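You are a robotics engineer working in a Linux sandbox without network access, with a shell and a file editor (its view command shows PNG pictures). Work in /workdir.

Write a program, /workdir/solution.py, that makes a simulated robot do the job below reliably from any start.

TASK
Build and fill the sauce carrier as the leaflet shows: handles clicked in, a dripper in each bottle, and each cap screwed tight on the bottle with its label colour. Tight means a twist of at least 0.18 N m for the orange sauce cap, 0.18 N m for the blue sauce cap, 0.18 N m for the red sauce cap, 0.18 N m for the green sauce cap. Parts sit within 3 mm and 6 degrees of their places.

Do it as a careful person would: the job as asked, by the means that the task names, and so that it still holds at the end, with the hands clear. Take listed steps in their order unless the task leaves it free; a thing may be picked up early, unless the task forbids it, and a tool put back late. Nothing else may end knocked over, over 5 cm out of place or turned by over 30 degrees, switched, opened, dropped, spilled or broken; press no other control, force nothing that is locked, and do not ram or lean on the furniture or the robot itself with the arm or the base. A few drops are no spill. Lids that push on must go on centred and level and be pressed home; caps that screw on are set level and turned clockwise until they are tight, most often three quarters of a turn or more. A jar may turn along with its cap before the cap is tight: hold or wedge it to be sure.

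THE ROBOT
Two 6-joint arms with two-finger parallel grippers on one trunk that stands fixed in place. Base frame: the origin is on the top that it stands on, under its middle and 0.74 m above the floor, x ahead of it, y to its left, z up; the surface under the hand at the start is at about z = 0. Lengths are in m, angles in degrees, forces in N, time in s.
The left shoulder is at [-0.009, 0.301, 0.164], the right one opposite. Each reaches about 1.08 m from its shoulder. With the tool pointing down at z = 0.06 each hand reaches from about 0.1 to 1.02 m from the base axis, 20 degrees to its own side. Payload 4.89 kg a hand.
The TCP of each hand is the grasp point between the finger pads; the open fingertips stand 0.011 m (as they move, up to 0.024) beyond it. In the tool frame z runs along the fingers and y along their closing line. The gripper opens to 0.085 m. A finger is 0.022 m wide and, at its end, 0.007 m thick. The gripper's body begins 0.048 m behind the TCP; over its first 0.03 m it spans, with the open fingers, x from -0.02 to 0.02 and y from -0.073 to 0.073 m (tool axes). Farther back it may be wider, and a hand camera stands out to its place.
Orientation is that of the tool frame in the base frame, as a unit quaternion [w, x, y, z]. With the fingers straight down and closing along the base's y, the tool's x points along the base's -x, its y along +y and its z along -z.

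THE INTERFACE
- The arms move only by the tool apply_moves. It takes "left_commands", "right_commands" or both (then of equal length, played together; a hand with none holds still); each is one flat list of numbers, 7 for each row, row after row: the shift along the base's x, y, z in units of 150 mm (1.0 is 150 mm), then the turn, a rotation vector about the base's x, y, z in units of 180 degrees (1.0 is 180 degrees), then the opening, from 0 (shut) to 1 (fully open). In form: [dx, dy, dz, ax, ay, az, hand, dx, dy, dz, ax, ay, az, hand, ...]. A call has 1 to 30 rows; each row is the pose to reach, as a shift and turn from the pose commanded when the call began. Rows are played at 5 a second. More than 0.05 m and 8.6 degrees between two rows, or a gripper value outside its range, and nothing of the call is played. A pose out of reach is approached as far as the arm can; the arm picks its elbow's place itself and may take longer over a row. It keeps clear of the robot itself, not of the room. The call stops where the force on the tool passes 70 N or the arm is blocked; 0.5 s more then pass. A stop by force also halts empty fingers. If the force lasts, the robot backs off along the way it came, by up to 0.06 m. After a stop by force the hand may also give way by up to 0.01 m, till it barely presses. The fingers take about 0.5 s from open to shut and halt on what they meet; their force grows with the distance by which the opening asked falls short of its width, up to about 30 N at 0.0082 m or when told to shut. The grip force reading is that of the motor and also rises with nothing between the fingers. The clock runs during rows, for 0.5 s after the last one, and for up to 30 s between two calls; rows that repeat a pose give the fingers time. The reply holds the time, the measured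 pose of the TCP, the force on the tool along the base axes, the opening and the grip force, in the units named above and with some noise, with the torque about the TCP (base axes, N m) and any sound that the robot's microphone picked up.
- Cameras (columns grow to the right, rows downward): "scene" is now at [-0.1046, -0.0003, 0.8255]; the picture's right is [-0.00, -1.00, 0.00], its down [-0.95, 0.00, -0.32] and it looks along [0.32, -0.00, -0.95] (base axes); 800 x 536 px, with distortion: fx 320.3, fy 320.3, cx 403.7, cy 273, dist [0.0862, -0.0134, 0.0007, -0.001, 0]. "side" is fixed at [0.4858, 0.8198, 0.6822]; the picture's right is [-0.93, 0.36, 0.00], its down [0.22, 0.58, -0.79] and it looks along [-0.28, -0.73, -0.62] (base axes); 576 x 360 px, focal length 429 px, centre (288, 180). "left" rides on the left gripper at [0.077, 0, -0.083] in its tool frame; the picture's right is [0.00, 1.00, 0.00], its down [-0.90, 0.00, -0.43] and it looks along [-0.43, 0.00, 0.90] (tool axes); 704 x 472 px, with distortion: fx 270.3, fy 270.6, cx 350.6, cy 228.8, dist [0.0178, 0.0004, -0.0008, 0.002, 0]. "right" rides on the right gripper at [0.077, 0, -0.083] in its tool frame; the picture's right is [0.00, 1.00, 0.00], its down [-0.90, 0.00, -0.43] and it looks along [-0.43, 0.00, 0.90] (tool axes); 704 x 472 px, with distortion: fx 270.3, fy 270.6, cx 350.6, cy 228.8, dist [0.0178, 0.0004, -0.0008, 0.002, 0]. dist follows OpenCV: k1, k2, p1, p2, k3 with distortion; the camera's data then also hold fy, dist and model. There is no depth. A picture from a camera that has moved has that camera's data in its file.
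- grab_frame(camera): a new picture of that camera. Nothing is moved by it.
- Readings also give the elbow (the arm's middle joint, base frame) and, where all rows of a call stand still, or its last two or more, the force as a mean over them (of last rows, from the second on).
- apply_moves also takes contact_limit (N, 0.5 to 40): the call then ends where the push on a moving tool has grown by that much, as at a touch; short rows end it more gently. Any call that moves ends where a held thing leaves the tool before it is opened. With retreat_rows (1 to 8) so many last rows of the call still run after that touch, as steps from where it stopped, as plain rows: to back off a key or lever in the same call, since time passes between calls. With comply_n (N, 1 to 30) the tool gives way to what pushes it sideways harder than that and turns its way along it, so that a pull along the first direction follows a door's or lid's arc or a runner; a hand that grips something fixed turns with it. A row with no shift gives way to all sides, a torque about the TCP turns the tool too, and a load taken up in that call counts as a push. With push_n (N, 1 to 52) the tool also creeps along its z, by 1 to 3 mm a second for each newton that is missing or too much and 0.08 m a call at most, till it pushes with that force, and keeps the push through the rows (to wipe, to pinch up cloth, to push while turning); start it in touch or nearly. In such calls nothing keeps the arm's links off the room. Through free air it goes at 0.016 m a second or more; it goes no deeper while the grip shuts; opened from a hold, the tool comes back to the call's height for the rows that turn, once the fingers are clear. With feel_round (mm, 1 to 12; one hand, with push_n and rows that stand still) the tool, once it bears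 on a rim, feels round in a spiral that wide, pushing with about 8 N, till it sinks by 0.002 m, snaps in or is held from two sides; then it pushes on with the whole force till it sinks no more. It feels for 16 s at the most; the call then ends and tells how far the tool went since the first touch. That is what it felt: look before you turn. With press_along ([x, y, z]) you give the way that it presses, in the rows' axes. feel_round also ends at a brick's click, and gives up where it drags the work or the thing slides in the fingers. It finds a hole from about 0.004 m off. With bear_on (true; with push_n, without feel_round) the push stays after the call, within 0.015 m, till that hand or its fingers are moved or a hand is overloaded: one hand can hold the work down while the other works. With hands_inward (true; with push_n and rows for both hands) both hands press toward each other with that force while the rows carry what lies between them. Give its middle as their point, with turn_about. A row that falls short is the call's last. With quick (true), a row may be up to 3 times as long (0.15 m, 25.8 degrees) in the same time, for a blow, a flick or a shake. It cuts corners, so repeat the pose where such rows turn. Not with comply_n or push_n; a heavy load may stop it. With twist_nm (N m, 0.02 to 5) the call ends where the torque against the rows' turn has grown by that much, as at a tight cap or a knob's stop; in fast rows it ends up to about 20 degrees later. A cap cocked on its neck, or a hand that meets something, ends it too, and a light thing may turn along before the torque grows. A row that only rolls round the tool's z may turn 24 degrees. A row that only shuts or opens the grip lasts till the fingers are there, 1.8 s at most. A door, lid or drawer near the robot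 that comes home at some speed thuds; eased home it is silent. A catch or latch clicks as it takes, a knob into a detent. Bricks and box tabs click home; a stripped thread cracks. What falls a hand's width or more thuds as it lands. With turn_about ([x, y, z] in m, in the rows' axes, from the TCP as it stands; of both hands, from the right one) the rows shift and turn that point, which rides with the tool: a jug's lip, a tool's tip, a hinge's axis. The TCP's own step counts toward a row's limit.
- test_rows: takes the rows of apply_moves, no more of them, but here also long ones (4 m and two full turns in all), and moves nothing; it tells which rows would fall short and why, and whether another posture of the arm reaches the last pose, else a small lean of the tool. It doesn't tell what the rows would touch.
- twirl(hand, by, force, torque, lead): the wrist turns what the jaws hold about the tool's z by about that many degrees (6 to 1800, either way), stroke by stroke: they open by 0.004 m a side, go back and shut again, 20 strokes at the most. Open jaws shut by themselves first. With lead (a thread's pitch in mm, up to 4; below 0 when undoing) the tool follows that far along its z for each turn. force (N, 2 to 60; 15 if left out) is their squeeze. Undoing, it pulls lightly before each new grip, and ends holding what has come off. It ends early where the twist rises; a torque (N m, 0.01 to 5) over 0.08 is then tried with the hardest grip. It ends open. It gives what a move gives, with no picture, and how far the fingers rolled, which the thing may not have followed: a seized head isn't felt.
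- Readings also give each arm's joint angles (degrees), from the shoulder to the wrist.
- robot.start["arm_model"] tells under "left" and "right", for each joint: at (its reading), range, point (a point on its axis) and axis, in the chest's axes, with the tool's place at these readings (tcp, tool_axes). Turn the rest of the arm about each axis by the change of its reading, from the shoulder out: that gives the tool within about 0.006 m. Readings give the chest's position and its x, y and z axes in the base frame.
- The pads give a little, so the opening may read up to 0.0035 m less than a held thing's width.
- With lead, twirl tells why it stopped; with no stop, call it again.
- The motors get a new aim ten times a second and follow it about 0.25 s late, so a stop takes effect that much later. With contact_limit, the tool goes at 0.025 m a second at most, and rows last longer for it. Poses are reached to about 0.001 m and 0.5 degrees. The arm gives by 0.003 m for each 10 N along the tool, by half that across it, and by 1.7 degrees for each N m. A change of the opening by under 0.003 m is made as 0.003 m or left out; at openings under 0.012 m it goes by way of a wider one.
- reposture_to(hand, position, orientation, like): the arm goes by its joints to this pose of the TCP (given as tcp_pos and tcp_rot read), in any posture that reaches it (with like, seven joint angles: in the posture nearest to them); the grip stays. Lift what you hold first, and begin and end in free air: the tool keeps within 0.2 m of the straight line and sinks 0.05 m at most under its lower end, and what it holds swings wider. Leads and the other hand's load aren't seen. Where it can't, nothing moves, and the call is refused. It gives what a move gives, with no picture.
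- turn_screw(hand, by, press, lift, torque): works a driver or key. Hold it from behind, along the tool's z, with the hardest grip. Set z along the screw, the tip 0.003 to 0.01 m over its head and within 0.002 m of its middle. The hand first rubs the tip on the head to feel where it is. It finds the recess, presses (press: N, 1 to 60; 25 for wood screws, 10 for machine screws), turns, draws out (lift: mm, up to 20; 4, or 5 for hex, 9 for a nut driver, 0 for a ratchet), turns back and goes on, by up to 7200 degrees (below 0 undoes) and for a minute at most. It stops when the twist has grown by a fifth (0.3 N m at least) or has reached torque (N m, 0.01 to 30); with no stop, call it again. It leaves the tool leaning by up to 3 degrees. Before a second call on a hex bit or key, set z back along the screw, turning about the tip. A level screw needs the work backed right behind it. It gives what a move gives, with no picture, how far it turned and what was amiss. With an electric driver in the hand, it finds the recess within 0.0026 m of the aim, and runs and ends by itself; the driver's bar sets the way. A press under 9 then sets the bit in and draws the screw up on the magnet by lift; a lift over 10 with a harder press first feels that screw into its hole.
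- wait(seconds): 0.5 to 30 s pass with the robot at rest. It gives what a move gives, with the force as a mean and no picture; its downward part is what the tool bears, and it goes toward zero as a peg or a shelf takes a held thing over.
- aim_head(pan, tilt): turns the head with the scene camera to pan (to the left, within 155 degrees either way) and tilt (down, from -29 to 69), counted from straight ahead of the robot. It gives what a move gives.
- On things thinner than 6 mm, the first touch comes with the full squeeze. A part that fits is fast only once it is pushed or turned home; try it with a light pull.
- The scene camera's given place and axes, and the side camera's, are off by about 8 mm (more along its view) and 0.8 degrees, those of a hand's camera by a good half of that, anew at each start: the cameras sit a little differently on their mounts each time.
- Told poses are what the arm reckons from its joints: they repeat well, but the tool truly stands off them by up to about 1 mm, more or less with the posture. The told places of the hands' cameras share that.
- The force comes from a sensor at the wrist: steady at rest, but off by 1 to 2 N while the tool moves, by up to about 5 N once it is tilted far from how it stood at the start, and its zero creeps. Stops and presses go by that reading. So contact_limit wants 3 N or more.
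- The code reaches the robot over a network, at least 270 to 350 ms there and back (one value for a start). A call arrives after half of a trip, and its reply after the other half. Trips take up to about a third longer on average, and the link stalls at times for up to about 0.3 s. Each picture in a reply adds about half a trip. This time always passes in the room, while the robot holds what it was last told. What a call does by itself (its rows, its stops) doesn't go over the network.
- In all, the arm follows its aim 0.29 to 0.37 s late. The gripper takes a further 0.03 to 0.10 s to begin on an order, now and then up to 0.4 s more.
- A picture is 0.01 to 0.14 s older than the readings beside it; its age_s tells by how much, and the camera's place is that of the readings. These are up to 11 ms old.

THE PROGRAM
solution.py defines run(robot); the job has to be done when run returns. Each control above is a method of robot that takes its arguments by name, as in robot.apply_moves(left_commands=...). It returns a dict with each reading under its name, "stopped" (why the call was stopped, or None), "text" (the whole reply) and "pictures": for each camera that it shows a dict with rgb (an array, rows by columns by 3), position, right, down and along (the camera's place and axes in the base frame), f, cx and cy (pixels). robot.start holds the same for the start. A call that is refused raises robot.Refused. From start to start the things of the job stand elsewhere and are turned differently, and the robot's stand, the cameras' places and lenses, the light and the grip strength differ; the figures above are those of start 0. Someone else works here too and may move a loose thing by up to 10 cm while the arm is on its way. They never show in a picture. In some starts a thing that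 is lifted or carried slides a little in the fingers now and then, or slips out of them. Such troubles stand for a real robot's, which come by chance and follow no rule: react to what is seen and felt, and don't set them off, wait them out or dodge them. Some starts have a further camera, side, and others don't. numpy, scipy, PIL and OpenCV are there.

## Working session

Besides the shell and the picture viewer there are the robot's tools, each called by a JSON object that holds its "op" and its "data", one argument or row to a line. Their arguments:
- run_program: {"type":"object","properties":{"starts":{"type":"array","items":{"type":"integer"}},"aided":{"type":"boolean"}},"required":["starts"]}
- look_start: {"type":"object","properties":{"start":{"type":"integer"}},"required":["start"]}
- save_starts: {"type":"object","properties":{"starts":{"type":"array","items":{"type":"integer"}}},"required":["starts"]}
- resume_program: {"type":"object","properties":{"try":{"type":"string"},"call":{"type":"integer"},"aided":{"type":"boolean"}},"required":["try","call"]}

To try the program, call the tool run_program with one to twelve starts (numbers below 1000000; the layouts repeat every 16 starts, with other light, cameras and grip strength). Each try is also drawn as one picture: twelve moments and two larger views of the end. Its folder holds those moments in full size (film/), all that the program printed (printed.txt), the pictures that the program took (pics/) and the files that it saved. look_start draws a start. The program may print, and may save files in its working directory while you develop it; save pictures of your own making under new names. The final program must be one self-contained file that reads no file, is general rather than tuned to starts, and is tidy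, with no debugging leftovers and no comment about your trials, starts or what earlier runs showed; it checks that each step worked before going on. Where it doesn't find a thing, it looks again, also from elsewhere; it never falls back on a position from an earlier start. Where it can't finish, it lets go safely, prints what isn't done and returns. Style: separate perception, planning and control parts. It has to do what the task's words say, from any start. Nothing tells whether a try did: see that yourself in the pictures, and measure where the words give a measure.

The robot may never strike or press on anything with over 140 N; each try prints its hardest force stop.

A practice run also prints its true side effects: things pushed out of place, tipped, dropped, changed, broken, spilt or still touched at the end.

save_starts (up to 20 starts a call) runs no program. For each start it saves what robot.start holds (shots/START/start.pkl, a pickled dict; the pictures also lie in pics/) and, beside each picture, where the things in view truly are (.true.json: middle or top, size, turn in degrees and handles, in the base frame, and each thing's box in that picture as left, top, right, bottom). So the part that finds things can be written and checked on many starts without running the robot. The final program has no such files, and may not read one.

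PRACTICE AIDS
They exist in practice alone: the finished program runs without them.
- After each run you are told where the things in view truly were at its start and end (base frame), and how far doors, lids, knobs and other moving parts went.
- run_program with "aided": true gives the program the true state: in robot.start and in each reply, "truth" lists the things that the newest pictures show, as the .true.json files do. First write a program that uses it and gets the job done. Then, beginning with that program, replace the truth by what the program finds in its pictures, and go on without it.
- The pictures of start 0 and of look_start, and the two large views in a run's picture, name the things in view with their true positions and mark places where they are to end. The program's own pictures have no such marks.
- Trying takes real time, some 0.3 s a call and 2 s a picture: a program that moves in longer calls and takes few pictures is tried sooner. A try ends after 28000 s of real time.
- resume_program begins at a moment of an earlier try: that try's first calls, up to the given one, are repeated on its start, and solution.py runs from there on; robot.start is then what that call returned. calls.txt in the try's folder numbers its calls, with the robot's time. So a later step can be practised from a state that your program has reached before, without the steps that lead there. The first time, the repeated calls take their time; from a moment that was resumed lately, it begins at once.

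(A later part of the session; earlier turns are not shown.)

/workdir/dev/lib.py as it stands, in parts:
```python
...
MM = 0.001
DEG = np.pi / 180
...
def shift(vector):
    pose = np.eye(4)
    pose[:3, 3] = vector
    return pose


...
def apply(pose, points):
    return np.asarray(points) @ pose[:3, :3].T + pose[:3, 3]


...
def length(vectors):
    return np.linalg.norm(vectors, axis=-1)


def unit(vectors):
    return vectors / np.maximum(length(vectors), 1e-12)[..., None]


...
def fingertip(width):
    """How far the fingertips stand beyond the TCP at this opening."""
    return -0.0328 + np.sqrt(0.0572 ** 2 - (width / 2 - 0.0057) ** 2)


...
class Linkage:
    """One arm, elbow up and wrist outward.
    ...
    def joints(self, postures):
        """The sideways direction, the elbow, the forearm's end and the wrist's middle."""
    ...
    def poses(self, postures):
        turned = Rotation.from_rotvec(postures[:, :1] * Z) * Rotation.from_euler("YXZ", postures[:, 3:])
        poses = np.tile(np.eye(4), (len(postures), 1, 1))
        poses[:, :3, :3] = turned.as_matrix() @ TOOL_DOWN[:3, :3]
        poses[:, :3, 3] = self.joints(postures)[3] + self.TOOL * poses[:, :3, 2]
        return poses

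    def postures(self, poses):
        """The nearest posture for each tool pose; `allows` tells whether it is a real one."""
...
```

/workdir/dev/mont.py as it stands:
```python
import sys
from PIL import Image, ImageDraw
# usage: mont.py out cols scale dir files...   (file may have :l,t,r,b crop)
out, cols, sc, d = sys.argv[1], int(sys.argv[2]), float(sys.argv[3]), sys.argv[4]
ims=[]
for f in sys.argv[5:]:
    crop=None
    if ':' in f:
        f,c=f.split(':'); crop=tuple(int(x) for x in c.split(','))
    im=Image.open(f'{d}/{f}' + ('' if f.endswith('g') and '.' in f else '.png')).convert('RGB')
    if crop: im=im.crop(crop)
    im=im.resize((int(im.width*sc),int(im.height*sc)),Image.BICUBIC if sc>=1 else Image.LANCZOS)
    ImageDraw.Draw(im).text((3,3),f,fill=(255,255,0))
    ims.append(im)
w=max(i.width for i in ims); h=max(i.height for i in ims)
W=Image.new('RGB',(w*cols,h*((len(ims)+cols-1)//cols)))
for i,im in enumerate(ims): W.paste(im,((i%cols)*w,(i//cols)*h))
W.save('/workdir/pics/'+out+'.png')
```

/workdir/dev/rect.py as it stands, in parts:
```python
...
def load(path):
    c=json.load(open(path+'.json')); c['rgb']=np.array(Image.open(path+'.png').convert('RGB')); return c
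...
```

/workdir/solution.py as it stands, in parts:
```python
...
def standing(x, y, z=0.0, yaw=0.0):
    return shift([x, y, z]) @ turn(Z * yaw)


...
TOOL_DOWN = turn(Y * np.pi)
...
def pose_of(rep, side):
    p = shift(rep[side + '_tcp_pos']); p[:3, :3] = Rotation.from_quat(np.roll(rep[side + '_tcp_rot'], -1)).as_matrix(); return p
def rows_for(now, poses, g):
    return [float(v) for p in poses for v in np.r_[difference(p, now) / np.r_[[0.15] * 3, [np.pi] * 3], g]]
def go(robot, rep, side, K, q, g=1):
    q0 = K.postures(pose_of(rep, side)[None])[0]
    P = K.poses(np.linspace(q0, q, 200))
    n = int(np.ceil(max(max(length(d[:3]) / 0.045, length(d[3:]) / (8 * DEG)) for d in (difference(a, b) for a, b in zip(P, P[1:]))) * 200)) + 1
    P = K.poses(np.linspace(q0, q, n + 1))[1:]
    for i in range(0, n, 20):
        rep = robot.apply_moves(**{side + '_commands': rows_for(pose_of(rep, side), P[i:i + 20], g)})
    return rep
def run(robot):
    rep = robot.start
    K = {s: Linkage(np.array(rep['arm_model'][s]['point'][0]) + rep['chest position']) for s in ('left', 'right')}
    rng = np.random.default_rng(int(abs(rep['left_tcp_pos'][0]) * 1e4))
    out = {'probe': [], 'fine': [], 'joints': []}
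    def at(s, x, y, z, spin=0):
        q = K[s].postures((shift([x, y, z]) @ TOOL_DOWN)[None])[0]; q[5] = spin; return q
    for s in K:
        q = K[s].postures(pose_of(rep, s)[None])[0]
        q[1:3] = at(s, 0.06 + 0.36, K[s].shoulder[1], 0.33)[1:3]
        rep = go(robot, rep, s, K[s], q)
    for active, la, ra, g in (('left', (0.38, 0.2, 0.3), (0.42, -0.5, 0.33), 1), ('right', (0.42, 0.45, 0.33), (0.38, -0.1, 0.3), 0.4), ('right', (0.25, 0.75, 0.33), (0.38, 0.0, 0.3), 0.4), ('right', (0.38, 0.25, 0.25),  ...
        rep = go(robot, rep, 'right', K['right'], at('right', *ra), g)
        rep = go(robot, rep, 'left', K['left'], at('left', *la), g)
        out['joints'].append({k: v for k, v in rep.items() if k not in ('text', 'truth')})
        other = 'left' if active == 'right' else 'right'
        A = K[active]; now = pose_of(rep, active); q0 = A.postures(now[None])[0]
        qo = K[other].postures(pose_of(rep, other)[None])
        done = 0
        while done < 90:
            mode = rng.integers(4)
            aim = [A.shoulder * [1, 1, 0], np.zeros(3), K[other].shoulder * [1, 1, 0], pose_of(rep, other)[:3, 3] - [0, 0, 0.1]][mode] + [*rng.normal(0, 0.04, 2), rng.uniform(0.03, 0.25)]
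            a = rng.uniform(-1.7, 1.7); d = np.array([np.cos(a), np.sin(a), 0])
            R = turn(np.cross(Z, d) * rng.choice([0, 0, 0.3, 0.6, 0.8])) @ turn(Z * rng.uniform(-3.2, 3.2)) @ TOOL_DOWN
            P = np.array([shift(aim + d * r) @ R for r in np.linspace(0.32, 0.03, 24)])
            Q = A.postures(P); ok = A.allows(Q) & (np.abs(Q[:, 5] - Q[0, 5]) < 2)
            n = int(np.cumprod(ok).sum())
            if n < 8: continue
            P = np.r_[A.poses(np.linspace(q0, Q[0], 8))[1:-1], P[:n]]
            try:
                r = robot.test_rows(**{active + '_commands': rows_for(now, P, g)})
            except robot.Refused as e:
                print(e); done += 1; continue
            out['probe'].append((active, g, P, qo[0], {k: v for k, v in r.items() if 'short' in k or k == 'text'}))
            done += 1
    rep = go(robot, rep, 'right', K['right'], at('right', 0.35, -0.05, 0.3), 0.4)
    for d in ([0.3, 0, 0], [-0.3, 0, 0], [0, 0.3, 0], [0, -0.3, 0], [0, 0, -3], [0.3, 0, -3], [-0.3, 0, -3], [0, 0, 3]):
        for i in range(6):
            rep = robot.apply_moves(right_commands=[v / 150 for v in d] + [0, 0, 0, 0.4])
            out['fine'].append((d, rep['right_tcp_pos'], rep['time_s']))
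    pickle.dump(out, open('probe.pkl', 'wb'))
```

```bash
cd /workdir; cat > dev/build.sh <<'E'
#!/bin/bash
cd /workdir; cat src/[a-z]_*.py > dev/lib.py
E
chmod +x dev/build.sh; dev/build.sh; python3 - <<'E'
import pickle, numpy as np, sys, re, collections
sys.path.insert(0,'dev')
from lib import *
np.set_printoptions(precision=1,suppress=True,linewidth=200)
for s in (3,19):
    o=pickle.load(open(f'runs/013_start{s}/probe.pkl','rb'))
    D=np.cumsum([f[0] for f in o['fine']],0); P=np.array([f[1] for f in o['fine']])*1000
    E=P-[350,-50,300]-D
    for k in range(3): print('xyz'[k],' | '.join(' '.join('%.1f'%v for v in E[i:i+6,k]) for i in range(0,48,6)))
    print(np.diff([f[2] for f in o['fine']]).mean())
r=o['joints'][1]
for s,y in (('left',.42),('right',-.42)):
    K=Linkage([0.06,y,0.164]); p=shift(r[s+'_tcp_pos']); p[:3,:3]=Rotation.from_quat(np.roll(r[s+'_tcp_rot'],-1)).as_matrix()
    print(K.postures(p[None])/DEG, r[s+'_joint angles'])
for p in o['probe'][:3]: print([v[:420] for k,v in p[4].items() if k!='text'])
E
```

```text
x -0.1 0.6 0.3 -0.0 0.9 0.6 | 0.9 0.4 0.7 0.6 0.9 0.3 | 0.3 0.3 0.1 0.1 0.1 0.5 | 1.0 1.0 1.0 0.3 0.3 0.3 | 0.2 0.3 0.3 0.4 0.3 0.4 | 0.2 0.8 0.2 0.4 0.1 0.6 | 0.8 0.2 0.6 0.9 0.1 0.2 | 0.3 0.2 0.0 0.3 0.5 0.5
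y 0.0 0.2 0.2 0.2 -0.2 -0.2 | -0.2 -0.5 -0.5 0.5 0.5 0.1 | -0.2 -0.5 0.1 -0.2 -0.5 0.5 | -0.2 0.1 0.4 -0.5 -0.2 0.1 | -0.1 0.0 0.0 -0.1 -0.1 0.0 | -0.1 0.3 0.4 -0.6 -0.4 -0.1 | -0.5 -0.3 -0.4 -0.5 -0.5 0.1 | 0.3 0.3 0.4 -0.5 -0.3 -0.5
z -0.1 -0.1 -0.2 -0.2 -0.1 -0.1 | -0.1 -0.3 -0.2 -0.2 -0.3 -0.5 | -0.5 -0.5 -0.3 -0.3 -0.3 -0.3 | -0.5 -0.4 -0.4 -0.6 -0.5 -0.5 | 0.3 0.1 0.2 -0.1 -0.1 0.0 | 0.0 0.0 -0.4 -0.3 -0.3 -0.6 | 0.5 0.1 0.0 0.2 0.0 -0.3 | -0.1 0.0 0.4 0.2 0.2 0.1
1.148936170212766
x -0.1 0.7 0.4 0.1 -0.2 0.4 | 0.7 0.2 0.5 0.8 -0.3 0.0 | 0.1 0.0 -0.1 -0.1 -0.1 -0.4 | -0.4 -0.1 -0.1 -0.1 0.4 0.4 | 0.3 0.3 0.2 0.3 0.1 0.2 | 0.1 0.0 0.6 0.4 0.3 -0.1 | 0.1 0.4 1.0 0.2 0.5 1.0 | 0.5 0.8 0.8 0.6 0.7 0.7
y -0.3 0.0 0.0 0.0 0.0 0.2 | 0.2 0.1 0.2 0.2 -0.4 -0.4 | -0.7 -0.8 -0.2 -0.5 -0.8 -0.2 | 0.1 -0.6 -0.3 0.0 -0.6 -0.3 | -0.2 -0.2 0.0 -0.1 -0.3 -0.3 | -0.2 -0.1 0.1 0.1 0.1 0.2 | 0.1 0.2 0.3 0.1 0.0 0.0 | 0.1 0.0 -0.1 -0.2 0.0 0.0
z 0.1 0.3 0.2 0.2 0.2 0.0 | 0.0 0.0 0.1 0.1 0.1 0.2 | 0.2 0.2 0.1 0.1 0.1 -0.1 | -0.2 0.0 0.0 0.0 -0.3 -0.3 | -0.2 0.4 0.4 -0.3 -0.2 -0.2 | 0.2 -0.7 0.0 -0.4 0.5 -0.2 | -0.1 -0.5 0.6 0.2 -0.2 -0.6 | -0.4 0.0 0.2 0.2 0.4 0.6
1.091489361702128
[[ 26.6 -21.6 109.8  -0.   -0.   -0.1]] [-26.6, -21.6, 0.0, 109.8, 88.2, 90.0, -0.2]
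[[ 27.8  -7.8 104.1  -0.    0.1  -0. ]] [27.8, -7.8, 0.0, 104.1, 96.2, 89.9, -0.1]
["row 22, 23, 24, 25, 26 (row 22: the arm would meet the robot's body; short by 0.013 m and 0.0 degrees; no clear posture reaches the last pose from here; it does with the tool turned by [28.0, 12.0, 0.0] degrees about the base axes)"]
['row 7, 8, 9, 10, 11, 12, 13, 14, 15, 16, 17, 18, 19, 20, 21, 22, 23, 24, 25, 26, 27, 28, 29, 30 (row 7: joint 6 at its end (1 is at the shoulder); short by 0.016 m and 83.0 degrees; no clear posture reaches the last pose from here)']
["row 29, 30 (row 29: the arm would meet the robot's body; short by 0.014 m and 0.0 degrees; no clear posture reaches the last pose from here)"]
```

```bash
cd /workdir; cat > dev/probe.py <<'E'
import pickle, numpy as np, sys, re, collections
sys.path.insert(0,'dev')
from lib import *
K={'left':Linkage([0.06,.42,0.164]),'right':Linkage([0.06,-.42,0.164])}
def probes():
    for s in (3,19,35):
        for a,g,P,qo,r in pickle.load(open(f'runs/013_start{s}/probe.pkl','rb'))['probe']:
            t=[v for k,v in r.items() if k!='text']
            m=re.search(r'\(row (\d+): (.*?); short by ([\d.]+) m and ([\d.]+)',t[0]) if t else None
            yield a,g,P,qo,((int(m[1])-1,m[2],float(m[3]),float(m[4])) if m else None)
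def caps(k,q,g):
    aside,bend,end,wr=[v[0] for v in k.joints(q[None])]; T=k.poses(q[None])[0]; S=k.shoulder; w1=end+aside*0.134; u=(wr-w1)/0.1; z=T[:3,2]
    seg=lambda a,b,r:(np.linspace(a,b,25),r)
    box=lambda *sp:(apply(T,np.array(list(itertools.product(*[np.linspace(a,b,5) for a,b in sp])))*MM),0)
    return dict(col=seg(S-Z*0.1,S+Z*0.02,.06),hous=seg(S+aside*.038,S+aside*.158,.06),upper=seg(S+aside*.138,S+aside*.138+(bend-S)*.94,.05),
      elbow=seg(bend+aside*.027,bend+aside*.147,.055),fore=seg(bend+aside*.007,end+aside*.007,.038),w1=seg(end-aside*.013,end+aside*.127,.04),w2=seg(w1-u*.01,w1+u*.11,.04),w3=seg(wr-z*.02,wr+z*.16,.04),
      cam=box((60,98),(-21,21),(-120,-78)),opp=box((-55,-33),(-20,20),(-125,-80)),link=box((-20,20),(-70,70),(-80,-40)),fing=box((-11,11),(-g*42.5-10,g*42.5+10),(-30,fingertip(g*.085)/MM)))
def dist(a,b): return length(a[0][:,None]-b[0][None]).min()-a[1]-b[1]
if __name__=='__main__':
    st=collections.defaultdict(list); why=collections.Counter()
    pole=dict(pole=(np.linspace([0,0,0],[-.13,0,.8],60),0.0))
    for a,g,P,qo,f in probes():
        why[f and f[1]]+=1
        if not f or f[0]<7 or 'meet' not in f[1]: continue
        i=f[0]; step=length(P[i][:3,3]-P[i-1][:3,3])
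        if f[2]>step+0.002 or f[3]>1: continue
        T=P[i].copy(); T[:3,3]+=unit(P[i-1][:3,3]-P[i][:3,3])*f[2]
        A=caps(K[a],K[a].postures(T[None])[0],g); B=caps(K['left' if a=='right' else 'right'],qo,g)
        d={}
        for n in A:
            if n not in('col','hous','upper','elbow'):
                for m in ('col','hous','upper'):
                    if (n,m)!=('fore','upper'): d[n,m]=dist(A[n],A[m])
            for m in B: d[n,'o_'+m]=dist(A[n],B[m])
            d[n,'pole']=dist(A[n],pole['pole'])-0.025
        k=min(d,key=d.get); st[f[1][-9:],k[1],k[0]].append(d[k]*1000)
    print(why)
    for k in sorted(st): print(k,len(st[k]),np.percentile(st[k],[0,25,50,75,100]).round())
E
python3 dev/probe.py
```

```text
Counter({"the arm would meet the robot's body": 524, 'the arm would meet the other arm': 276, None: 205, 'joint 6 at its end (1 is at the shoulder)': 75})
("ot's body", 'col', 'fing') 25 [ 9. 23. 25. 36. 41.]
("ot's body", 'col', 'link') 1 [30. 30. 30. 30. 30.]
("ot's body", 'col', 'w1') 22 [36. 37. 38. 39. 39.]
("ot's body", 'hous', 'cam') 58 [-6.  7. 12. 18. 30.]
("ot's body", 'hous', 'fing') 109 [ 3. 14. 17. 22. 32.]
("ot's body", 'hous', 'link') 109 [-5. 13. 19. 26. 38.]
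("ot's body", 'hous', 'opp') 3 [26. 26. 26. 29. 31.]
("ot's body", 'o_col', 'fing') 1 [39. 39. 39. 39. 39.]
("ot's body", 'o_col', 'opp') 1 [21. 21. 21. 21. 21.]
("ot's body", 'o_hous', 'link') 1 [29. 29. 29. 29. 29.]
("ot's body", 'pole', 'cam') 17 [-16. -11.  -8.  -4.  19.]
("ot's body", 'pole', 'elbow') 21 [-9. -2. 11. 16. 30.]
("ot's body", 'pole', 'fing') 32 [-22.   1.   4.  16.  34.]
("ot's body", 'pole', 'link') 25 [-16.  -5.   3.  10.  28.]
("ot's body", 'pole', 'opp') 10 [-8. -6. -4.  2. 23.]
("ot's body", 'pole', 'w2') 3 [-16. -12.  -7.  -5.  -3.]
("ot's body", 'pole', 'w3') 3 [-8. -7. -7. -6. -5.]
("ot's body", 'upper', 'fing') 2 [25. 26. 26. 26. 26.]
('other arm', 'o_cam', 'w2') 2 [-16.  -8.  -1.   7.  15.]
('other arm', 'o_cam', 'w3') 1 [-12. -12. -12. -12. -12.]
('other arm', 'o_col', 'cam') 1 [7. 7. 7. 7. 7.]
('other arm', 'o_elbow', 'w3') 2 [25. 27. 29. 31. 34.]
('other arm', 'o_hous', 'cam') 13 [-8.  6. 10. 14. 20.]
('other arm', 'o_hous', 'fing') 34 [ 2.  8. 15. 20. 26.]
('other arm', 'o_hous', 'link') 38 [-7.  3.  9. 17. 30.]
('other arm', 'o_hous', 'opp') 9 [ 0.  4.  9. 11. 22.]
('other arm', 'o_link', 'w2') 1 [-10. -10. -10. -10. -10.]
('other arm', 'o_link', 'w3') 3 [-34. -27. -20. -14.  -8.]
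('other arm', 'o_opp', 'w2') 1 [-0. -0. -0. -0. -0.]
('other arm', 'o_opp', 'w3') 4 [-34. -28. -21. -16. -15.]
('other arm', 'o_upper', 'cam') 9 [-5. -2.  2. 22. 24.]
('other arm', 'o_upper', 'fing') 1 [31. 31. 31. 31. 31.]
('other arm', 'o_upper', 'link') 8 [-5. 12. 14. 20. 28.]
('other arm', 'o_upper', 'opp') 3 [ 0. 10. 19. 27. 34.]
('other arm', 'o_upper', 'w2') 5 [-1.  3. 25. 35. 46.]
('other arm', 'o_upper', 'w3') 3 [16. 21. 25. 32. 38.]
('other arm', 'o_w2', 'cam') 1 [-12. -12. -12. -12. -12.]
('other arm', 'o_w2', 'w2') 1 [-1. -1. -1. -1. -1.]
('other arm', 'o_w3', 'cam') 1 [-14. -14. -14. -14. -14.]
('other arm', 'o_w3', 'link') 3 [-28. -23. -18. -17. -16.]
('other arm', 'pole', 'w2') 3 [-6. -5. -5.  6. 17.]
```

```bash
cd /workdir
python3 dev/mont.py m1 2 1.5 shots 0/pics/000_side 3/pics/000_side 8/pics/000_side 6/pics/000_side
```

```text
(no output)
```

View /workdir/pics/m1.png

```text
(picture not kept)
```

```bash
cd /workdir; python3 - <<'E'
s=open('solution.py').read()
s=s[:s.index('def run(robot):')]
open('dev/mini4.py','w').write(s[s.index('import pickle'):])
s+='''
def run(robot):
    rep = robot.start
    truth = rep['truth']
    K = {s: Linkage(np.array(rep['arm_model'][s]['point'][0]) + rep['chest position']) for s in ('left', 'right')}
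    hs = [t['centre'] for t in truth if 'handle' in t['name']]
    x0, y0 = hs[0][0] - 0.205, np.mean([h[1] for h in hs]) - 0.3
    log = []
    def snap(s, tag, pic=None):
        pic = pic or robot.grab_frame(camera=s)['pictures'][s]
        log.append((tag, s, pic, {a: (pose_of(rep, a), rep[a + '_width']) for a in K}))
    def at(s, x, y, z, yaw=None):
        q = K[s].postures((standing(x, y, z, yaw or 0) @ TOOL_DOWN)[None])[0]
        q[5] = 0 if yaw is None else np.clip(q[5], -2.9, 2.9)
        return q
    for s in K:
        snap(s, 'start', rep['pictures'][s]); snap(s, 'start')
    park = {'left': at('left', 0.25, 0.85, 0.33), 'right': at('right', 0.42, -0.45, 0.33)}
    for s in K: rep = go(robot, rep, s, K[s], park[s])
    last = None
    for x, y, yaw in ((0.37, 0.35, 0), (0.3, 0.25, 80), (0.36, 0.05, 20), (0.3, -0.05, -70), (0.36, -0.22, 10), (0.28, -0.3, -80), (0.2, -0.36, 120)):
        p = np.array([x + x0, y + y0])
        s = 'left' if p[1] > 0.2 else 'right'
        d = p - K[s].shoulder[:2]
        if length(d) < 0.29: p = K[s].shoulder[:2] + unit(d) * 0.29
        if last and last != s: rep = go(robot, rep, last, K[last], park[last])
        last = s
        rep = go(robot, rep, s, K[s], at(s, *p, 0.27, yaw * DEG)); snap(s, 'survey')
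    rep = go(robot, rep, 'right', K['right'], at('right', 0.33 + x0, y0 - 0.25, 0.2, 0))
    for i in range(8):
        rep = robot.apply_moves(right_commands=[0.002 * (i >= 4), 0.002 * (i < 4), 0, 0, 0, 0, 1]); snap('right', 'fine')
    rep = go(robot, rep, 'right', K['right'], at('right', 0.33 + x0, y0 - 0.25, 0.3, 0))
    rep = go(robot, rep, 'right', K['right'], park['right'])
    b = [t for t in truth if 'base' in t['name']][0]
    if b['yaw'] == -158:
        def grip(f, z=0.07):
            B = standing(*(np.array(b['centre'][:2]) * (1 - f) + np.array([0.37, 0.545]) * f), 0, (-158 + 60 * f) * DEG)
            return B @ shift([-0.1247, 0, z]) @ TOOL_DOWN
        Q = lambda T: K['left'].postures(T[None])[0]
        rep = go(robot, rep, 'left', K['left'], Q(grip(0, 0.2)), 0.55)
        rep = go(robot, rep, 'left', K['left'], Q(grip(0, 0.12)), 0.55); snap('left', 'base')
        rep = robot.apply_moves(left_commands=rows_for(pose_of(rep, 'left'), [grip(0, 0.095), grip(0)], 0.55))
        rep = robot.apply_moves(left_commands=[0.0] * 14)
        print(rep['left_width'], rep['left_force'])
        rep = robot.apply_moves(left_commands=rows_for(pose_of(rep, 'left'), [grip(f) for f in np.linspace(0, 1, 20)], 0))
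        print(rep['left_width'], rep['left_force'], rep['left_ft_torque'], rep['stopped'])
        rep = robot.apply_moves(left_commands=([0.0] * 6 + [0.55]) * 2)
        rep = robot.apply_moves(left_commands=rows_for(pose_of(rep, 'left'), [grip(1, z) for z in (0.1, 0.14, 0.18, 0.22)], 0.55)); snap('left', 'base')
    pickle.dump((truth, log), open('views.pkl', 'wb'))
'''
open('solution.py','w').write(s)
E
```

```text
(no output)
```

{"op": "run_program", "data": {
  "starts": [0,2,4,6,8,9,14,20,3],
  "aided": true
}}

```text
start 0: the program ran to its end; ended at 72 s after 40 calls; force stops 0; side effects: none; picture: runs/014_start0/film.png
truly, at the start (base frame, m): sauce carrier base middle [0.23, -0.019, 0.036], turned -34.0 degrees; notched side slat middle [0.406, 0.3, 0.032], turned -90.0 degrees; notched side slat middle [0.348, 0.3, 0.032], turned -90.0 degrees; divider middle [0.286, 0.388, 0.032], turned -90.0 degrees; divider middle [0.286, 0.3, 0.032], turned -90.0 degrees; divider middle [0.286, 0.212, 0.032], turned -90.0 degrees; comeback sauce bottle middle [0.25, -0.36, 0.075], turned -90.0 degrees; white dripper middle [0.39, -0.21, 0.015], turned -90.0 degrees; ranch sauce bottle middle [0.39, -0.36, 0.075], turned -90.0 degrees; white dripper middle [0.32, -0.21, 0.015], turned -90.0 degrees; hot pepper sauce bottle middle [-0.048, -0.181, 0.023], turned 44.0 degrees; white dripper middle [0.25, -0.21, 0.015], turned -90.0 degrees; green tomato sauce bottle middle [0.32, -0.36, 0.075], turned -90.0 degrees; white dripper middle [0.18, -0.21, 0.015], turned -90.0 degrees; wire carrier handle middle [0.206, 0.36, 0.041], turned 0.0 degrees; wire carrier handle middle [0.206, 0.24, 0.041], turned 0.0 degrees
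truly, at the end (base frame, m): sauce carrier base middle [0.23, -0.019, 0.036], turned -34.0 degrees; notched side slat middle [0.406, 0.3, 0.032], turned -90.0 degrees; notched side slat middle [0.348, 0.3, 0.032], turned -90.0 degrees; divider middle [0.286, 0.388, 0.032], turned -90.0 degrees; divider middle [0.286, 0.3, 0.032], turned -90.0 degrees; divider middle [0.286, 0.212, 0.032], turned -90.0 degrees; comeback sauce bottle middle [0.25, -0.36, 0.075], turned -90.0 degrees; white dripper middle [0.39, -0.21, 0.015], turned -90.0 degrees; ranch sauce bottle middle [0.39, -0.36, 0.075], turned -90.0 degrees; white dripper middle [0.32, -0.21, 0.015], turned -90.0 degrees; hot pepper sauce bottle middle [-0.048, -0.181, 0.023], turned 44.0 degrees; white dripper middle [0.25, -0.21, 0.015], turned -90.0 degrees; green tomato sauce bottle middle [0.32, -0.36, 0.075], turned -90.0 degrees; white dripper middle [0.18, -0.21, 0.015], turned -90.0 degrees; wire carrier handle middle [0.206, 0.36, 0.041], turned 0.0 degrees; wire carrier handle middle [0.206, 0.24, 0.041], turned 0.0 degrees

start 2: the program ran to its end; ended at 69 s after 40 calls; force stops 0; side effects: none; picture: runs/014_start2/film.png
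truly, at the start (base frame, m): sauce carrier base middle [0.309, 0.59, 0.036], turned -91.0 degrees; notched side slat middle [0.405, 0.9, 0.032], turned -90.0 degrees; notched side slat middle [0.347, 0.9, 0.032], turned -90.0 degrees; divider middle [0.285, 0.988, 0.032], turned -90.0 degrees; divider middle [0.285, 0.9, 0.032], turned -90.0 degrees; divider middle [0.285, 0.812, 0.032], turned -90.0 degrees; comeback sauce bottle middle [0.251, 0.24, 0.075], turned -90.0 degrees; white dripper middle [0.391, 0.389, 0.015], turned -90.0 degrees; ranch sauce bottle middle [0.391, 0.239, 0.075], turned -90.0 degrees; white dripper middle [0.321, 0.39, 0.015], turned -90.0 degrees; hot pepper sauce bottle middle [0.039, 0.13, 0.023], turned 169.0 degrees; white dripper middle [0.251, 0.39, 0.015], turned -90.0 degrees; green tomato sauce bottle middle [0.321, 0.24, 0.075], turned -90.0 degrees; white dripper middle [0.181, 0.39, 0.015], turned -90.0 degrees; wire carrier handle middle [0.205, 0.96, 0.041], turned 0.0 degrees; wire carrier handle middle [0.205, 0.84, 0.041], turned 0.0 degrees
truly, at the end (base frame, m): sauce carrier base middle [0.309, 0.59, 0.036], turned -91.0 degrees; notched side slat middle [0.405, 0.9, 0.032], turned -90.0 degrees; notched side slat middle [0.347, 0.9, 0.032], turned -90.0 degrees; divider middle [0.285, 0.988, 0.032], turned -90.0 degrees; divider middle [0.285, 0.9, 0.032], turned -90.0 degrees; divider middle [0.285, 0.812, 0.032], turned -90.0 degrees; comeback sauce bottle middle [0.251, 0.24, 0.075], turned -90.0 degrees; white dripper middle [0.391, 0.389, 0.015], turned -90.0 degrees; ranch sauce bottle middle [0.391, 0.239, 0.075], turned -90.0 degrees; white dripper middle [0.321, 0.39, 0.015], turned -90.0 degrees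; hot pepper sauce bottle middle [0.039, 0.13, 0.023], turned 169.0 degrees; white dripper middle [0.251, 0.39, 0.015], turned -90.0 degrees; green tomato sauce bottle middle [0.321, 0.24, 0.075], turned -90.0 degrees; white dripper middle [0.181, 0.39, 0.015], turned -90.0 degrees; wire carrier handle middle [0.205, 0.84, 0.041], turned 0.0 degrees; orange sauce cap middle [0.321, 0.315, 0.019], turned -90.0 degrees

start 4: the program crashed; ended at 3 s after 4 calls; force stops 1, the hardest at 75 N; side effects: none; picture: runs/014_start4/film.png
truly, at the start (base frame, m): sauce carrier base middle [0.237, 0.013, 0.036], turned 163.0 degrees; notched side slat middle [0.406, 0.3, 0.032], turned -90.0 degrees; notched side slat middle [0.348, 0.3, 0.032], turned -90.0 degrees; divider middle [0.286, 0.388, 0.032], turned -90.0 degrees; divider middle [0.286, 0.3, 0.032], turned -90.0 degrees; divider middle [0.286, 0.212, 0.032], turned -90.0 degrees; comeback sauce bottle middle [0.25, -0.36, 0.075], turned -90.0 degrees; white dripper middle [0.39, -0.179, 0.014], turned 53.0 degrees; ranch sauce bottle middle [0.39, -0.36, 0.075], turned -90.0 degrees; white dripper middle [0.301, -0.176, 0.015], turned -125.0 degrees; hot pepper sauce bottle middle [0.369, -0.212, 0.027], turned 108.0 degrees; white dripper middle [0.25, -0.21, 0.015], turned -90.0 degrees; green tomato sauce bottle middle [0.32, -0.36, 0.075], turned -90.0 degrees; white dripper middle [0.18, -0.21, 0.015], turned -90.0 degrees; wire carrier handle middle [0.206, 0.36, 0.041], turned 0.0 degrees; wire carrier handle middle [0.206, 0.241, 0.041], turned 0.0 degrees
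truly, at the end (base frame, m): sauce carrier base middle [0.237, 0.013, 0.036], turned 163.0 degrees; notched side slat middle [0.406, 0.3, 0.032], turned -90.0 degrees; notched side slat middle [0.348, 0.3, 0.032], turned -90.0 degrees; divider middle [0.286, 0.388, 0.032], turned -90.0 degrees; divider middle [0.286, 0.3, 0.032], turned -90.0 degrees; divider middle [0.286, 0.212, 0.032], turned -90.0 degrees; comeback sauce bottle middle [0.25, -0.36, 0.075], turned -90.0 degrees; white dripper middle [0.39, -0.179, 0.014], turned 53.0 degrees; ranch sauce bottle middle [0.39, -0.36, 0.075], turned -90.0 degrees; white dripper middle [0.301, -0.176, 0.015], turned -125.0 degrees; hot pepper sauce bottle middle [0.369, -0.212, 0.027], turned 108.0 degrees; white dripper middle [0.25, -0.21, 0.015], turned -90.0 degrees; green tomato sauce bottle middle [0.32, -0.36, 0.075], turned -90.0 degrees; white dripper middle [0.18, -0.21, 0.015], turned -90.0 degrees; wire carrier handle middle [0.206, 0.36, 0.041], turned 0.0 degrees; wire carrier handle middle [0.206, 0.241, 0.041], turned 0.0 degrees
Traceback (most recent call last):
  File "solution.py", line 308, in run
    for s in K: rep = go(robot, rep, s, K[s], park[s])
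                      ~~^^^^^^^^^^^^^^^^^^^^^^^^^^^^^^
  File "solution.py", line 288, in go
    rep = robot.apply_moves(**{side + '_commands': rows_for(pose_of(rep, side), P[i:i + 20], g)})
Refused: row 1 steps farther than a row can; nothing moved

start 6: the program crashed; ended at 84 s after 49 calls; force stops 1, the hardest at 108 N; side effects: none; picture: runs/014_start6/film.png
truly, at the start (base frame, m): sauce carrier base middle [0.304, 0.518, 0.036], turned -158.0 degrees; notched side slat middle [0.454, 0.843, 0.032], turned -91.0 degrees; notched side slat middle [0.396, 0.843, 0.032], turned -91.0 degrees; divider middle [0.335, 0.932, 0.032], turned -91.0 degrees; divider middle [0.334, 0.844, 0.032], turned -91.0 degrees; divider middle [0.333, 0.756, 0.032], turned -91.0 degrees; comeback sauce bottle middle [0.3, 0.19, 0.075], turned -90.0 degrees; white dripper middle [0.44, 0.34, 0.015], turned -90.0 degrees; ranch sauce bottle middle [0.44, 0.19, 0.075], turned -90.0 degrees; white dripper middle [0.37, 0.34, 0.015], turned -90.0 degrees; hot pepper sauce bottle middle [0.243, 0.105, 0.071], turned -89.0 degrees; white dripper middle [0.3, 0.34, 0.015], turned -90.0 degrees; green tomato sauce bottle middle [0.37, 0.19, 0.075], turned -90.0 degrees; white dripper middle [0.23, 0.34, 0.015], turned -90.0 degrees; wire carrier handle middle [0.255, 0.905, 0.041], turned -1.0 degrees; wire carrier handle middle [0.253, 0.785, 0.041], turned -1.0 degrees
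truly, at the end (base frame, m): sauce carrier base middle [0.306, 0.513, 0.036], turned -160.0 degrees; notched side slat middle [0.454, 0.843, 0.032], turned -91.0 degrees; notched side slat middle [0.396, 0.843, 0.032], turned -91.0 degrees; divider middle [0.335, 0.932, 0.032], turned -91.0 degrees; divider middle [0.334, 0.844, 0.032], turned -91.0 degrees; divider middle [0.333, 0.756, 0.032], turned -91.0 degrees; comeback sauce bottle middle [0.3, 0.19, 0.075], turned -90.0 degrees; white dripper middle [0.44, 0.34, 0.015], turned -90.0 degrees; ranch sauce bottle middle [0.44, 0.19, 0.075], turned -90.0 degrees; white dripper middle [0.37, 0.34, 0.015], turned -90.0 degrees; hot pepper sauce bottle middle [0.243, 0.105, 0.071], turned -89.0 degrees; white dripper middle [0.3, 0.34, 0.015], turned -90.0 degrees; green tomato sauce bottle middle [0.37, 0.19, 0.075], turned -90.0 degrees; white dripper middle [0.23, 0.34, 0.015], turned -90.0 degrees; wire carrier handle middle [0.255, 0.905, 0.041], turned -1.0 degrees; wire carrier handle middle [0.253, 0.785, 0.041], turned -1.0 degrees
0.0473 [-13.5, -10.8, 63.6]
0.0339 [0.2, 0.0, 2.5] [0.01, -0.02, -0.02] stopped in row 2 (left hand): the force on the tool passed its limit at 108 N (the readings are from after the stop); the commanded pose is now the measured one
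Traceback (most recent call last):
  File "solution.py", line 337, in run
    rep = robot.apply_moves(left_commands=rows_for(pose_of(rep, 'left'), [grip(1, z) for z in (0.1, 0.14, 0.18, 0.22)], 0.55)); snap('left', 'base')
Refused: row 1 steps farther than a row can; nothing moved

start 8: the program ran to its end; ended at 71 s after 40 calls; force stops 0; side effects: none; picture: runs/014_start8/film.png
truly, at the start (base frame, m): sauce carrier base middle [0.348, 0.253, 0.036], turned -131.0 degrees; notched side slat middle [0.455, 0.55, 0.032], turned -90.0 degrees; notched side slat middle [0.397, 0.55, 0.032], turned -90.0 degrees; divider middle [0.335, 0.638, 0.032], turned -90.0 degrees; divider middle [0.335, 0.55, 0.032], turned -90.0 degrees; divider middle [0.335, 0.462, 0.032], turned -90.0 degrees; comeback sauce bottle middle [0.3, -0.11, 0.075], turned -90.0 degrees; white dripper middle [0.44, 0.04, 0.015], turned -90.0 degrees; ranch sauce bottle middle [0.44, -0.11, 0.075], turned -90.0 degrees; white dripper middle [0.37, 0.04, 0.015], turned -90.0 degrees; hot pepper sauce bottle middle [0.149, -0.14, 0.071], turned -116.0 degrees; white dripper middle [0.3, 0.04, 0.015], turned -90.0 degrees; green tomato sauce bottle middle [0.37, -0.11, 0.075], turned -90.0 degrees; white dripper middle [0.23, 0.04, 0.015], turned -90.0 degrees; wire carrier handle middle [0.255, 0.61, 0.041], turned 0.0 degrees; wire carrier handle middle [0.255, 0.49, 0.041], turned 0.0 degrees
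truly, at the end (base frame, m): sauce carrier base middle [0.348, 0.253, 0.036], turned -131.0 degrees; notched side slat middle [0.455, 0.55, 0.032], turned -90.0 degrees; notched side slat middle [0.397, 0.55, 0.032], turned -90.0 degrees; divider middle [0.335, 0.638, 0.032], turned -90.0 degrees; divider middle [0.335, 0.55, 0.032], turned -90.0 degrees; divider middle [0.335, 0.462, 0.032], turned -90.0 degrees; comeback sauce bottle middle [0.3, -0.11, 0.075], turned -90.0 degrees; white dripper middle [0.44, 0.04, 0.015], turned -90.0 degrees; ranch sauce bottle middle [0.44, -0.11, 0.075], turned -90.0 degrees; white dripper middle [0.37, 0.04, 0.015], turned -90.0 degrees; hot pepper sauce bottle middle [0.149, -0.14, 0.071], turned -116.0 degrees; white dripper middle [0.3, 0.04, 0.015], turned -90.0 degrees; green tomato sauce bottle middle [0.37, -0.11, 0.075], turned -90.0 degrees; white dripper middle [0.23, 0.04, 0.015], turned -90.0 degrees; wire carrier handle middle [0.255, 0.61, 0.041], turned 0.0 degrees; wire carrier handle middle [0.255, 0.49, 0.041], turned 0.0 degrees

start 9: the program ran to its end; ended at 71 s after 41 calls; force stops 0; side effects: none; picture: runs/014_start9/film.png
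truly, at the start (base frame, m): sauce carrier base middle [0.309, 0.582, 0.036], turned 18.0 degrees; notched side slat middle [0.455, 0.85, 0.032], turned -90.0 degrees; notched side slat middle [0.397, 0.85, 0.032], turned -90.0 degrees; divider middle [0.335, 0.938, 0.032], turned -90.0 degrees; divider middle [0.335, 0.85, 0.032], turned -90.0 degrees; divider middle [0.335, 0.762, 0.032], turned -90.0 degrees; comeback sauce bottle middle [0.3, 0.19, 0.075], turned -90.0 degrees; white dripper middle [0.44, 0.34, 0.015], turned -90.0 degrees; ranch sauce bottle middle [0.44, 0.19, 0.075], turned -90.0 degrees; white dripper middle [0.37, 0.34, 0.015], turned -90.0 degrees; hot pepper sauce bottle middle [0.1, 0.165, 0.071], turned 31.0 degrees; white dripper middle [0.3, 0.34, 0.015], turned -90.0 degrees; green tomato sauce bottle middle [0.37, 0.19, 0.075], turned -90.0 degrees; white dripper middle [0.23, 0.34, 0.015], turned -90.0 degrees; wire carrier handle middle [0.255, 0.91, 0.041], turned 0.0 degrees; wire carrier handle middle [0.255, 0.79, 0.041], turned 0.0 degrees
truly, at the end (base frame, m): sauce carrier base middle [0.309, 0.582, 0.036], turned 18.0 degrees; notched side slat middle [0.455, 0.85, 0.032], turned -90.0 degrees; notched side slat middle [0.397, 0.85, 0.032], turned -90.0 degrees; divider middle [0.335, 0.938, 0.032], turned -90.0 degrees; divider middle [0.335, 0.85, 0.032], turned -90.0 degrees; divider middle [0.335, 0.762, 0.032], turned -90.0 degrees; comeback sauce bottle middle [0.3, 0.19, 0.075], turned -90.0 degrees; white dripper middle [0.44, 0.34, 0.015], turned -90.0 degrees; ranch sauce bottle middle [0.44, 0.19, 0.075], turned -90.0 degrees; white dripper middle [0.37, 0.34, 0.015], turned -90.0 degrees; hot pepper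 sauce bottle middle [0.1, 0.165, 0.071], turned 31.0 degrees; white dripper middle [0.3, 0.34, 0.015], turned -90.0 degrees; green tomato sauce bottle middle [0.37, 0.19, 0.075], turned -90.0 degrees; white dripper middle [0.23, 0.34, 0.015], turned -90.0 degrees; wire carrier handle middle [0.255, 0.91, 0.041], turned 0.0 degrees; wire carrier handle middle [0.255, 0.79, 0.041], turned 0.0 degrees

start 14: the program ran to its end; ended at 74 s after 40 calls; force stops 0; side effects: none; picture: runs/014_start14/film.png
truly, at the start (base frame, m): sauce carrier base middle [0.319, 0.186, 0.036], turned -156.0 degrees; notched side slat middle [0.455, 0.45, 0.032], turned -90.0 degrees; notched side slat middle [0.397, 0.45, 0.032], turned -90.0 degrees; divider middle [0.335, 0.538, 0.032], turned -90.0 degrees; divider middle [0.335, 0.45, 0.032], turned -90.0 degrees; divider middle [0.335, 0.362, 0.032], turned -90.0 degrees; comeback sauce bottle middle [0.3, -0.21, 0.075], turned -90.0 degrees; white dripper middle [0.44, -0.06, 0.015], turned -90.0 degrees; ranch sauce bottle middle [0.44, -0.21, 0.075], turned -90.0 degrees; white dripper middle [0.37, -0.06, 0.015], turned -90.0 degrees; hot pepper sauce bottle middle [0.22, -0.143, 0.075], turned -131.0 degrees; white dripper middle [0.3, -0.06, 0.015], turned -90.0 degrees; green tomato sauce bottle middle [0.37, -0.21, 0.075], turned -90.0 degrees; white dripper middle [0.23, -0.06, 0.015], turned -90.0 degrees; wire carrier handle middle [0.255, 0.51, 0.041], turned 0.0 degrees; wire carrier handle middle [0.255, 0.39, 0.041], turned 0.0 degrees
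truly, at the end (base frame, m): sauce carrier base middle [0.319, 0.186, 0.036], turned -156.0 degrees; notched side slat middle [0.455, 0.45, 0.032], turned -90.0 degrees; notched side slat middle [0.397, 0.45, 0.032], turned -90.0 degrees; divider middle [0.335, 0.538, 0.032], turned -90.0 degrees; divider middle [0.335, 0.45, 0.032], turned -90.0 degrees; divider middle [0.335, 0.362, 0.032], turned -90.0 degrees; comeback sauce bottle middle [0.3, -0.21, 0.075], turned -90.0 degrees; white dripper middle [0.44, -0.06, 0.015], turned -90.0 degrees; ranch sauce bottle middle [0.44, -0.21, 0.075], turned -90.0 degrees; white dripper middle [0.37, -0.06, 0.015], turned -90.0 degrees; hot pepper sauce bottle middle [0.22, -0.143, 0.075], turned -131.0 degrees; white dripper middle [0.3, -0.06, 0.015], turned -90.0 degrees; green tomato sauce bottle middle [0.37, -0.21, 0.075], turned -90.0 degrees; white dripper middle [0.23, -0.06, 0.015], turned -90.0 degrees; wire carrier handle middle [0.255, 0.51, 0.041], turned 0.0 degrees; wire carrier handle middle [0.255, 0.39, 0.041], turned 0.0 degrees

start 20: the program crashed; ended at 3 s after 4 calls; force stops 1, the hardest at 102 N; side effects: none; picture: runs/014_start20/film.png
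truly, at the start (base frame, m): sauce carrier base middle [0.237, 0.013, 0.036], turned 163.0 degrees; notched side slat middle [0.406, 0.299, 0.032], turned -90.0 degrees; notched side slat middle [0.348, 0.3, 0.032], turned -90.0 degrees; divider middle [0.286, 0.388, 0.032], turned -90.0 degrees; divider middle [0.286, 0.3, 0.032], turned -90.0 degrees; divider middle [0.286, 0.212, 0.032], turned -90.0 degrees; comeback sauce bottle middle [0.25, -0.36, 0.075], turned -90.0 degrees; white dripper middle [0.39, -0.179, 0.014], turned 52.0 degrees; ranch sauce bottle middle [0.39, -0.36, 0.075], turned -90.0 degrees; white dripper middle [0.301, -0.176, 0.015], turned -125.0 degrees; hot pepper sauce bottle middle [0.369, -0.212, 0.026], turned 108.0 degrees; white dripper middle [0.25, -0.21, 0.015], turned -90.0 degrees; green tomato sauce bottle middle [0.32, -0.36, 0.075], turned -90.0 degrees; white dripper middle [0.18, -0.21, 0.015], turned -90.0 degrees; wire carrier handle middle [0.206, 0.36, 0.041], turned 0.0 degrees; wire carrier handle middle [0.206, 0.24, 0.041], turned 0.0 degrees
truly, at the end (base frame, m): sauce carrier base middle [0.237, 0.013, 0.036], turned 163.0 degrees; notched side slat middle [0.406, 0.299, 0.032], turned -90.0 degrees; notched side slat middle [0.348, 0.3, 0.032], turned -90.0 degrees; divider middle [0.286, 0.388, 0.032], turned -90.0 degrees; divider middle [0.286, 0.3, 0.032], turned -90.0 degrees; divider middle [0.286, 0.212, 0.032], turned -90.0 degrees; comeback sauce bottle middle [0.25, -0.36, 0.075], turned -90.0 degrees; white dripper middle [0.39, -0.179, 0.014], turned 52.0 degrees; ranch sauce bottle middle [0.39, -0.36, 0.075], turned -90.0 degrees; white dripper middle [0.301, -0.176, 0.015], turned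 -125.0 degrees; hot pepper sauce bottle middle [0.369, -0.212, 0.026], turned 108.0 degrees; white dripper middle [0.25, -0.21, 0.015], turned -90.0 degrees; green tomato sauce bottle middle [0.32, -0.36, 0.075], turned -90.0 degrees; white dripper middle [0.18, -0.21, 0.015], turned -90.0 degrees; wire carrier handle middle [0.206, 0.36, 0.041], turned 0.0 degrees; wire carrier handle middle [0.206, 0.24, 0.041], turned 0.0 degrees
Traceback (most recent call last):
  File "solution.py", line 308, in run
    for s in K: rep = go(robot, rep, s, K[s], park[s])
                      ~~^^^^^^^^^^^^^^^^^^^^^^^^^^^^^^
  File "solution.py", line 288, in go
    rep = robot.apply_moves(**{side + '_commands': rows_for(pose_of(rep, side), P[i:i + 20], g)})
Refused: row 1 steps farther than a row can; nothing moved

start 3: the program ran to its end; ended at 72 s after 40 calls; force stops 0; side effects: none; picture: runs/014_start3/film.png
truly, at the start (base frame, m): sauce carrier base middle [0.332, 0.142, 0.036], turned -84.0 degrees; notched side slat middle [0.455, 0.45, 0.032], turned -90.0 degrees; notched side slat middle [0.397, 0.45, 0.032], turned -90.0 degrees; divider middle [0.335, 0.538, 0.032], turned -90.0 degrees; divider middle [0.335, 0.45, 0.032], turned -90.0 degrees; divider middle [0.335, 0.362, 0.032], turned -90.0 degrees; comeback sauce bottle middle [0.3, -0.21, 0.075], turned -90.0 degrees; white dripper middle [0.44, -0.06, 0.015], turned -90.0 degrees; ranch sauce bottle middle [0.44, -0.21, 0.075], turned -90.0 degrees; white dripper middle [0.37, -0.06, 0.015], turned -90.0 degrees; hot pepper sauce bottle middle [0.091, -0.132, 0.071], turned 27.0 degrees; white dripper middle [0.3, -0.06, 0.015], turned -90.0 degrees; green tomato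 sauce bottle middle [0.37, -0.21, 0.075], turned -90.0 degrees; white dripper middle [0.23, -0.06, 0.015], turned -90.0 degrees; wire carrier handle middle [0.255, 0.51, 0.041], turned 0.0 degrees; wire carrier handle middle [0.255, 0.39, 0.041], turned 0.0 degrees
truly, at the end (base frame, m): sauce carrier base middle [0.332, 0.142, 0.036], turned -84.0 degrees; notched side slat middle [0.455, 0.45, 0.032], turned -90.0 degrees; notched side slat middle [0.397, 0.45, 0.032], turned -90.0 degrees; divider middle [0.335, 0.538, 0.032], turned -90.0 degrees; divider middle [0.335, 0.45, 0.032], turned -90.0 degrees; divider middle [0.335, 0.362, 0.032], turned -90.0 degrees; comeback sauce bottle middle [0.3, -0.21, 0.075], turned -90.0 degrees; white dripper middle [0.44, -0.06, 0.015], turned -90.0 degrees; ranch sauce bottle middle [0.44, -0.21, 0.075], turned -90.0 degrees; white dripper middle [0.37, -0.06, 0.015], turned -90.0 degrees; hot pepper sauce bottle middle [0.091, -0.132, 0.071], turned 27.0 degrees; white dripper middle [0.3, -0.06, 0.015], turned -90.0 degrees; green tomato sauce bottle middle [0.37, -0.21, 0.075], turned -90.0 degrees; white dripper middle [0.23, -0.06, 0.015], turned -90.0 degrees; wire carrier handle middle [0.255, 0.51, 0.041], turned 0.0 degrees; wire carrier handle middle [0.255, 0.39, 0.041], turned 0.0 degrees
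```

```bash
cd /workdir
ls runs/014_start4/film runs/014_start6/pics | tr '\n' ' '; python3 dev/mont.py m1 2 0.8 runs 014_start4/film/$(ls runs/014_start4/film | tail -1) 014_start6/film/$(ls runs/014_start6/film | tail -1) 014_start6/film/$(ls runs/014_start6/film | tail -2 | head -1) 014_start6/pics/$(ls runs/014_start6/pics | tail -1)
```

```text
runs/014_start4/film: 00_0s.png 01_0s.png 02_0s.png 03_0s.png 04_0s.png 05_0s.png 06_3s.png 07_3s.png 08_3s.png 09_3s.png 10_3s.png 11_3s.png  runs/014_start6/pics: 000_left.json 000_left.png 000_right.json 000_right.png 000_scene.json 000_scene.png 000_side.json 000_side.png 001_left.json 001_left.png 002_right.json 002_right.png 007_left.json 007_left.png 010_left.json 010_left.png 012_left.json 012_left.png 015_left.json 015_left.png 017_left.json 017_left.png 020_left.json 020_left.png 027_right.json 027_right.png 031_right.json 031_right.png 033_right.json 033_right.png 035_right.json 035_right.png 038_right.json 038_right.png 040_right.json 040_right.png 042_right.json 042_right.png 044_right.json 044_right.png 047_right.json 047_right.png 055_left.json 055_left.png 
```

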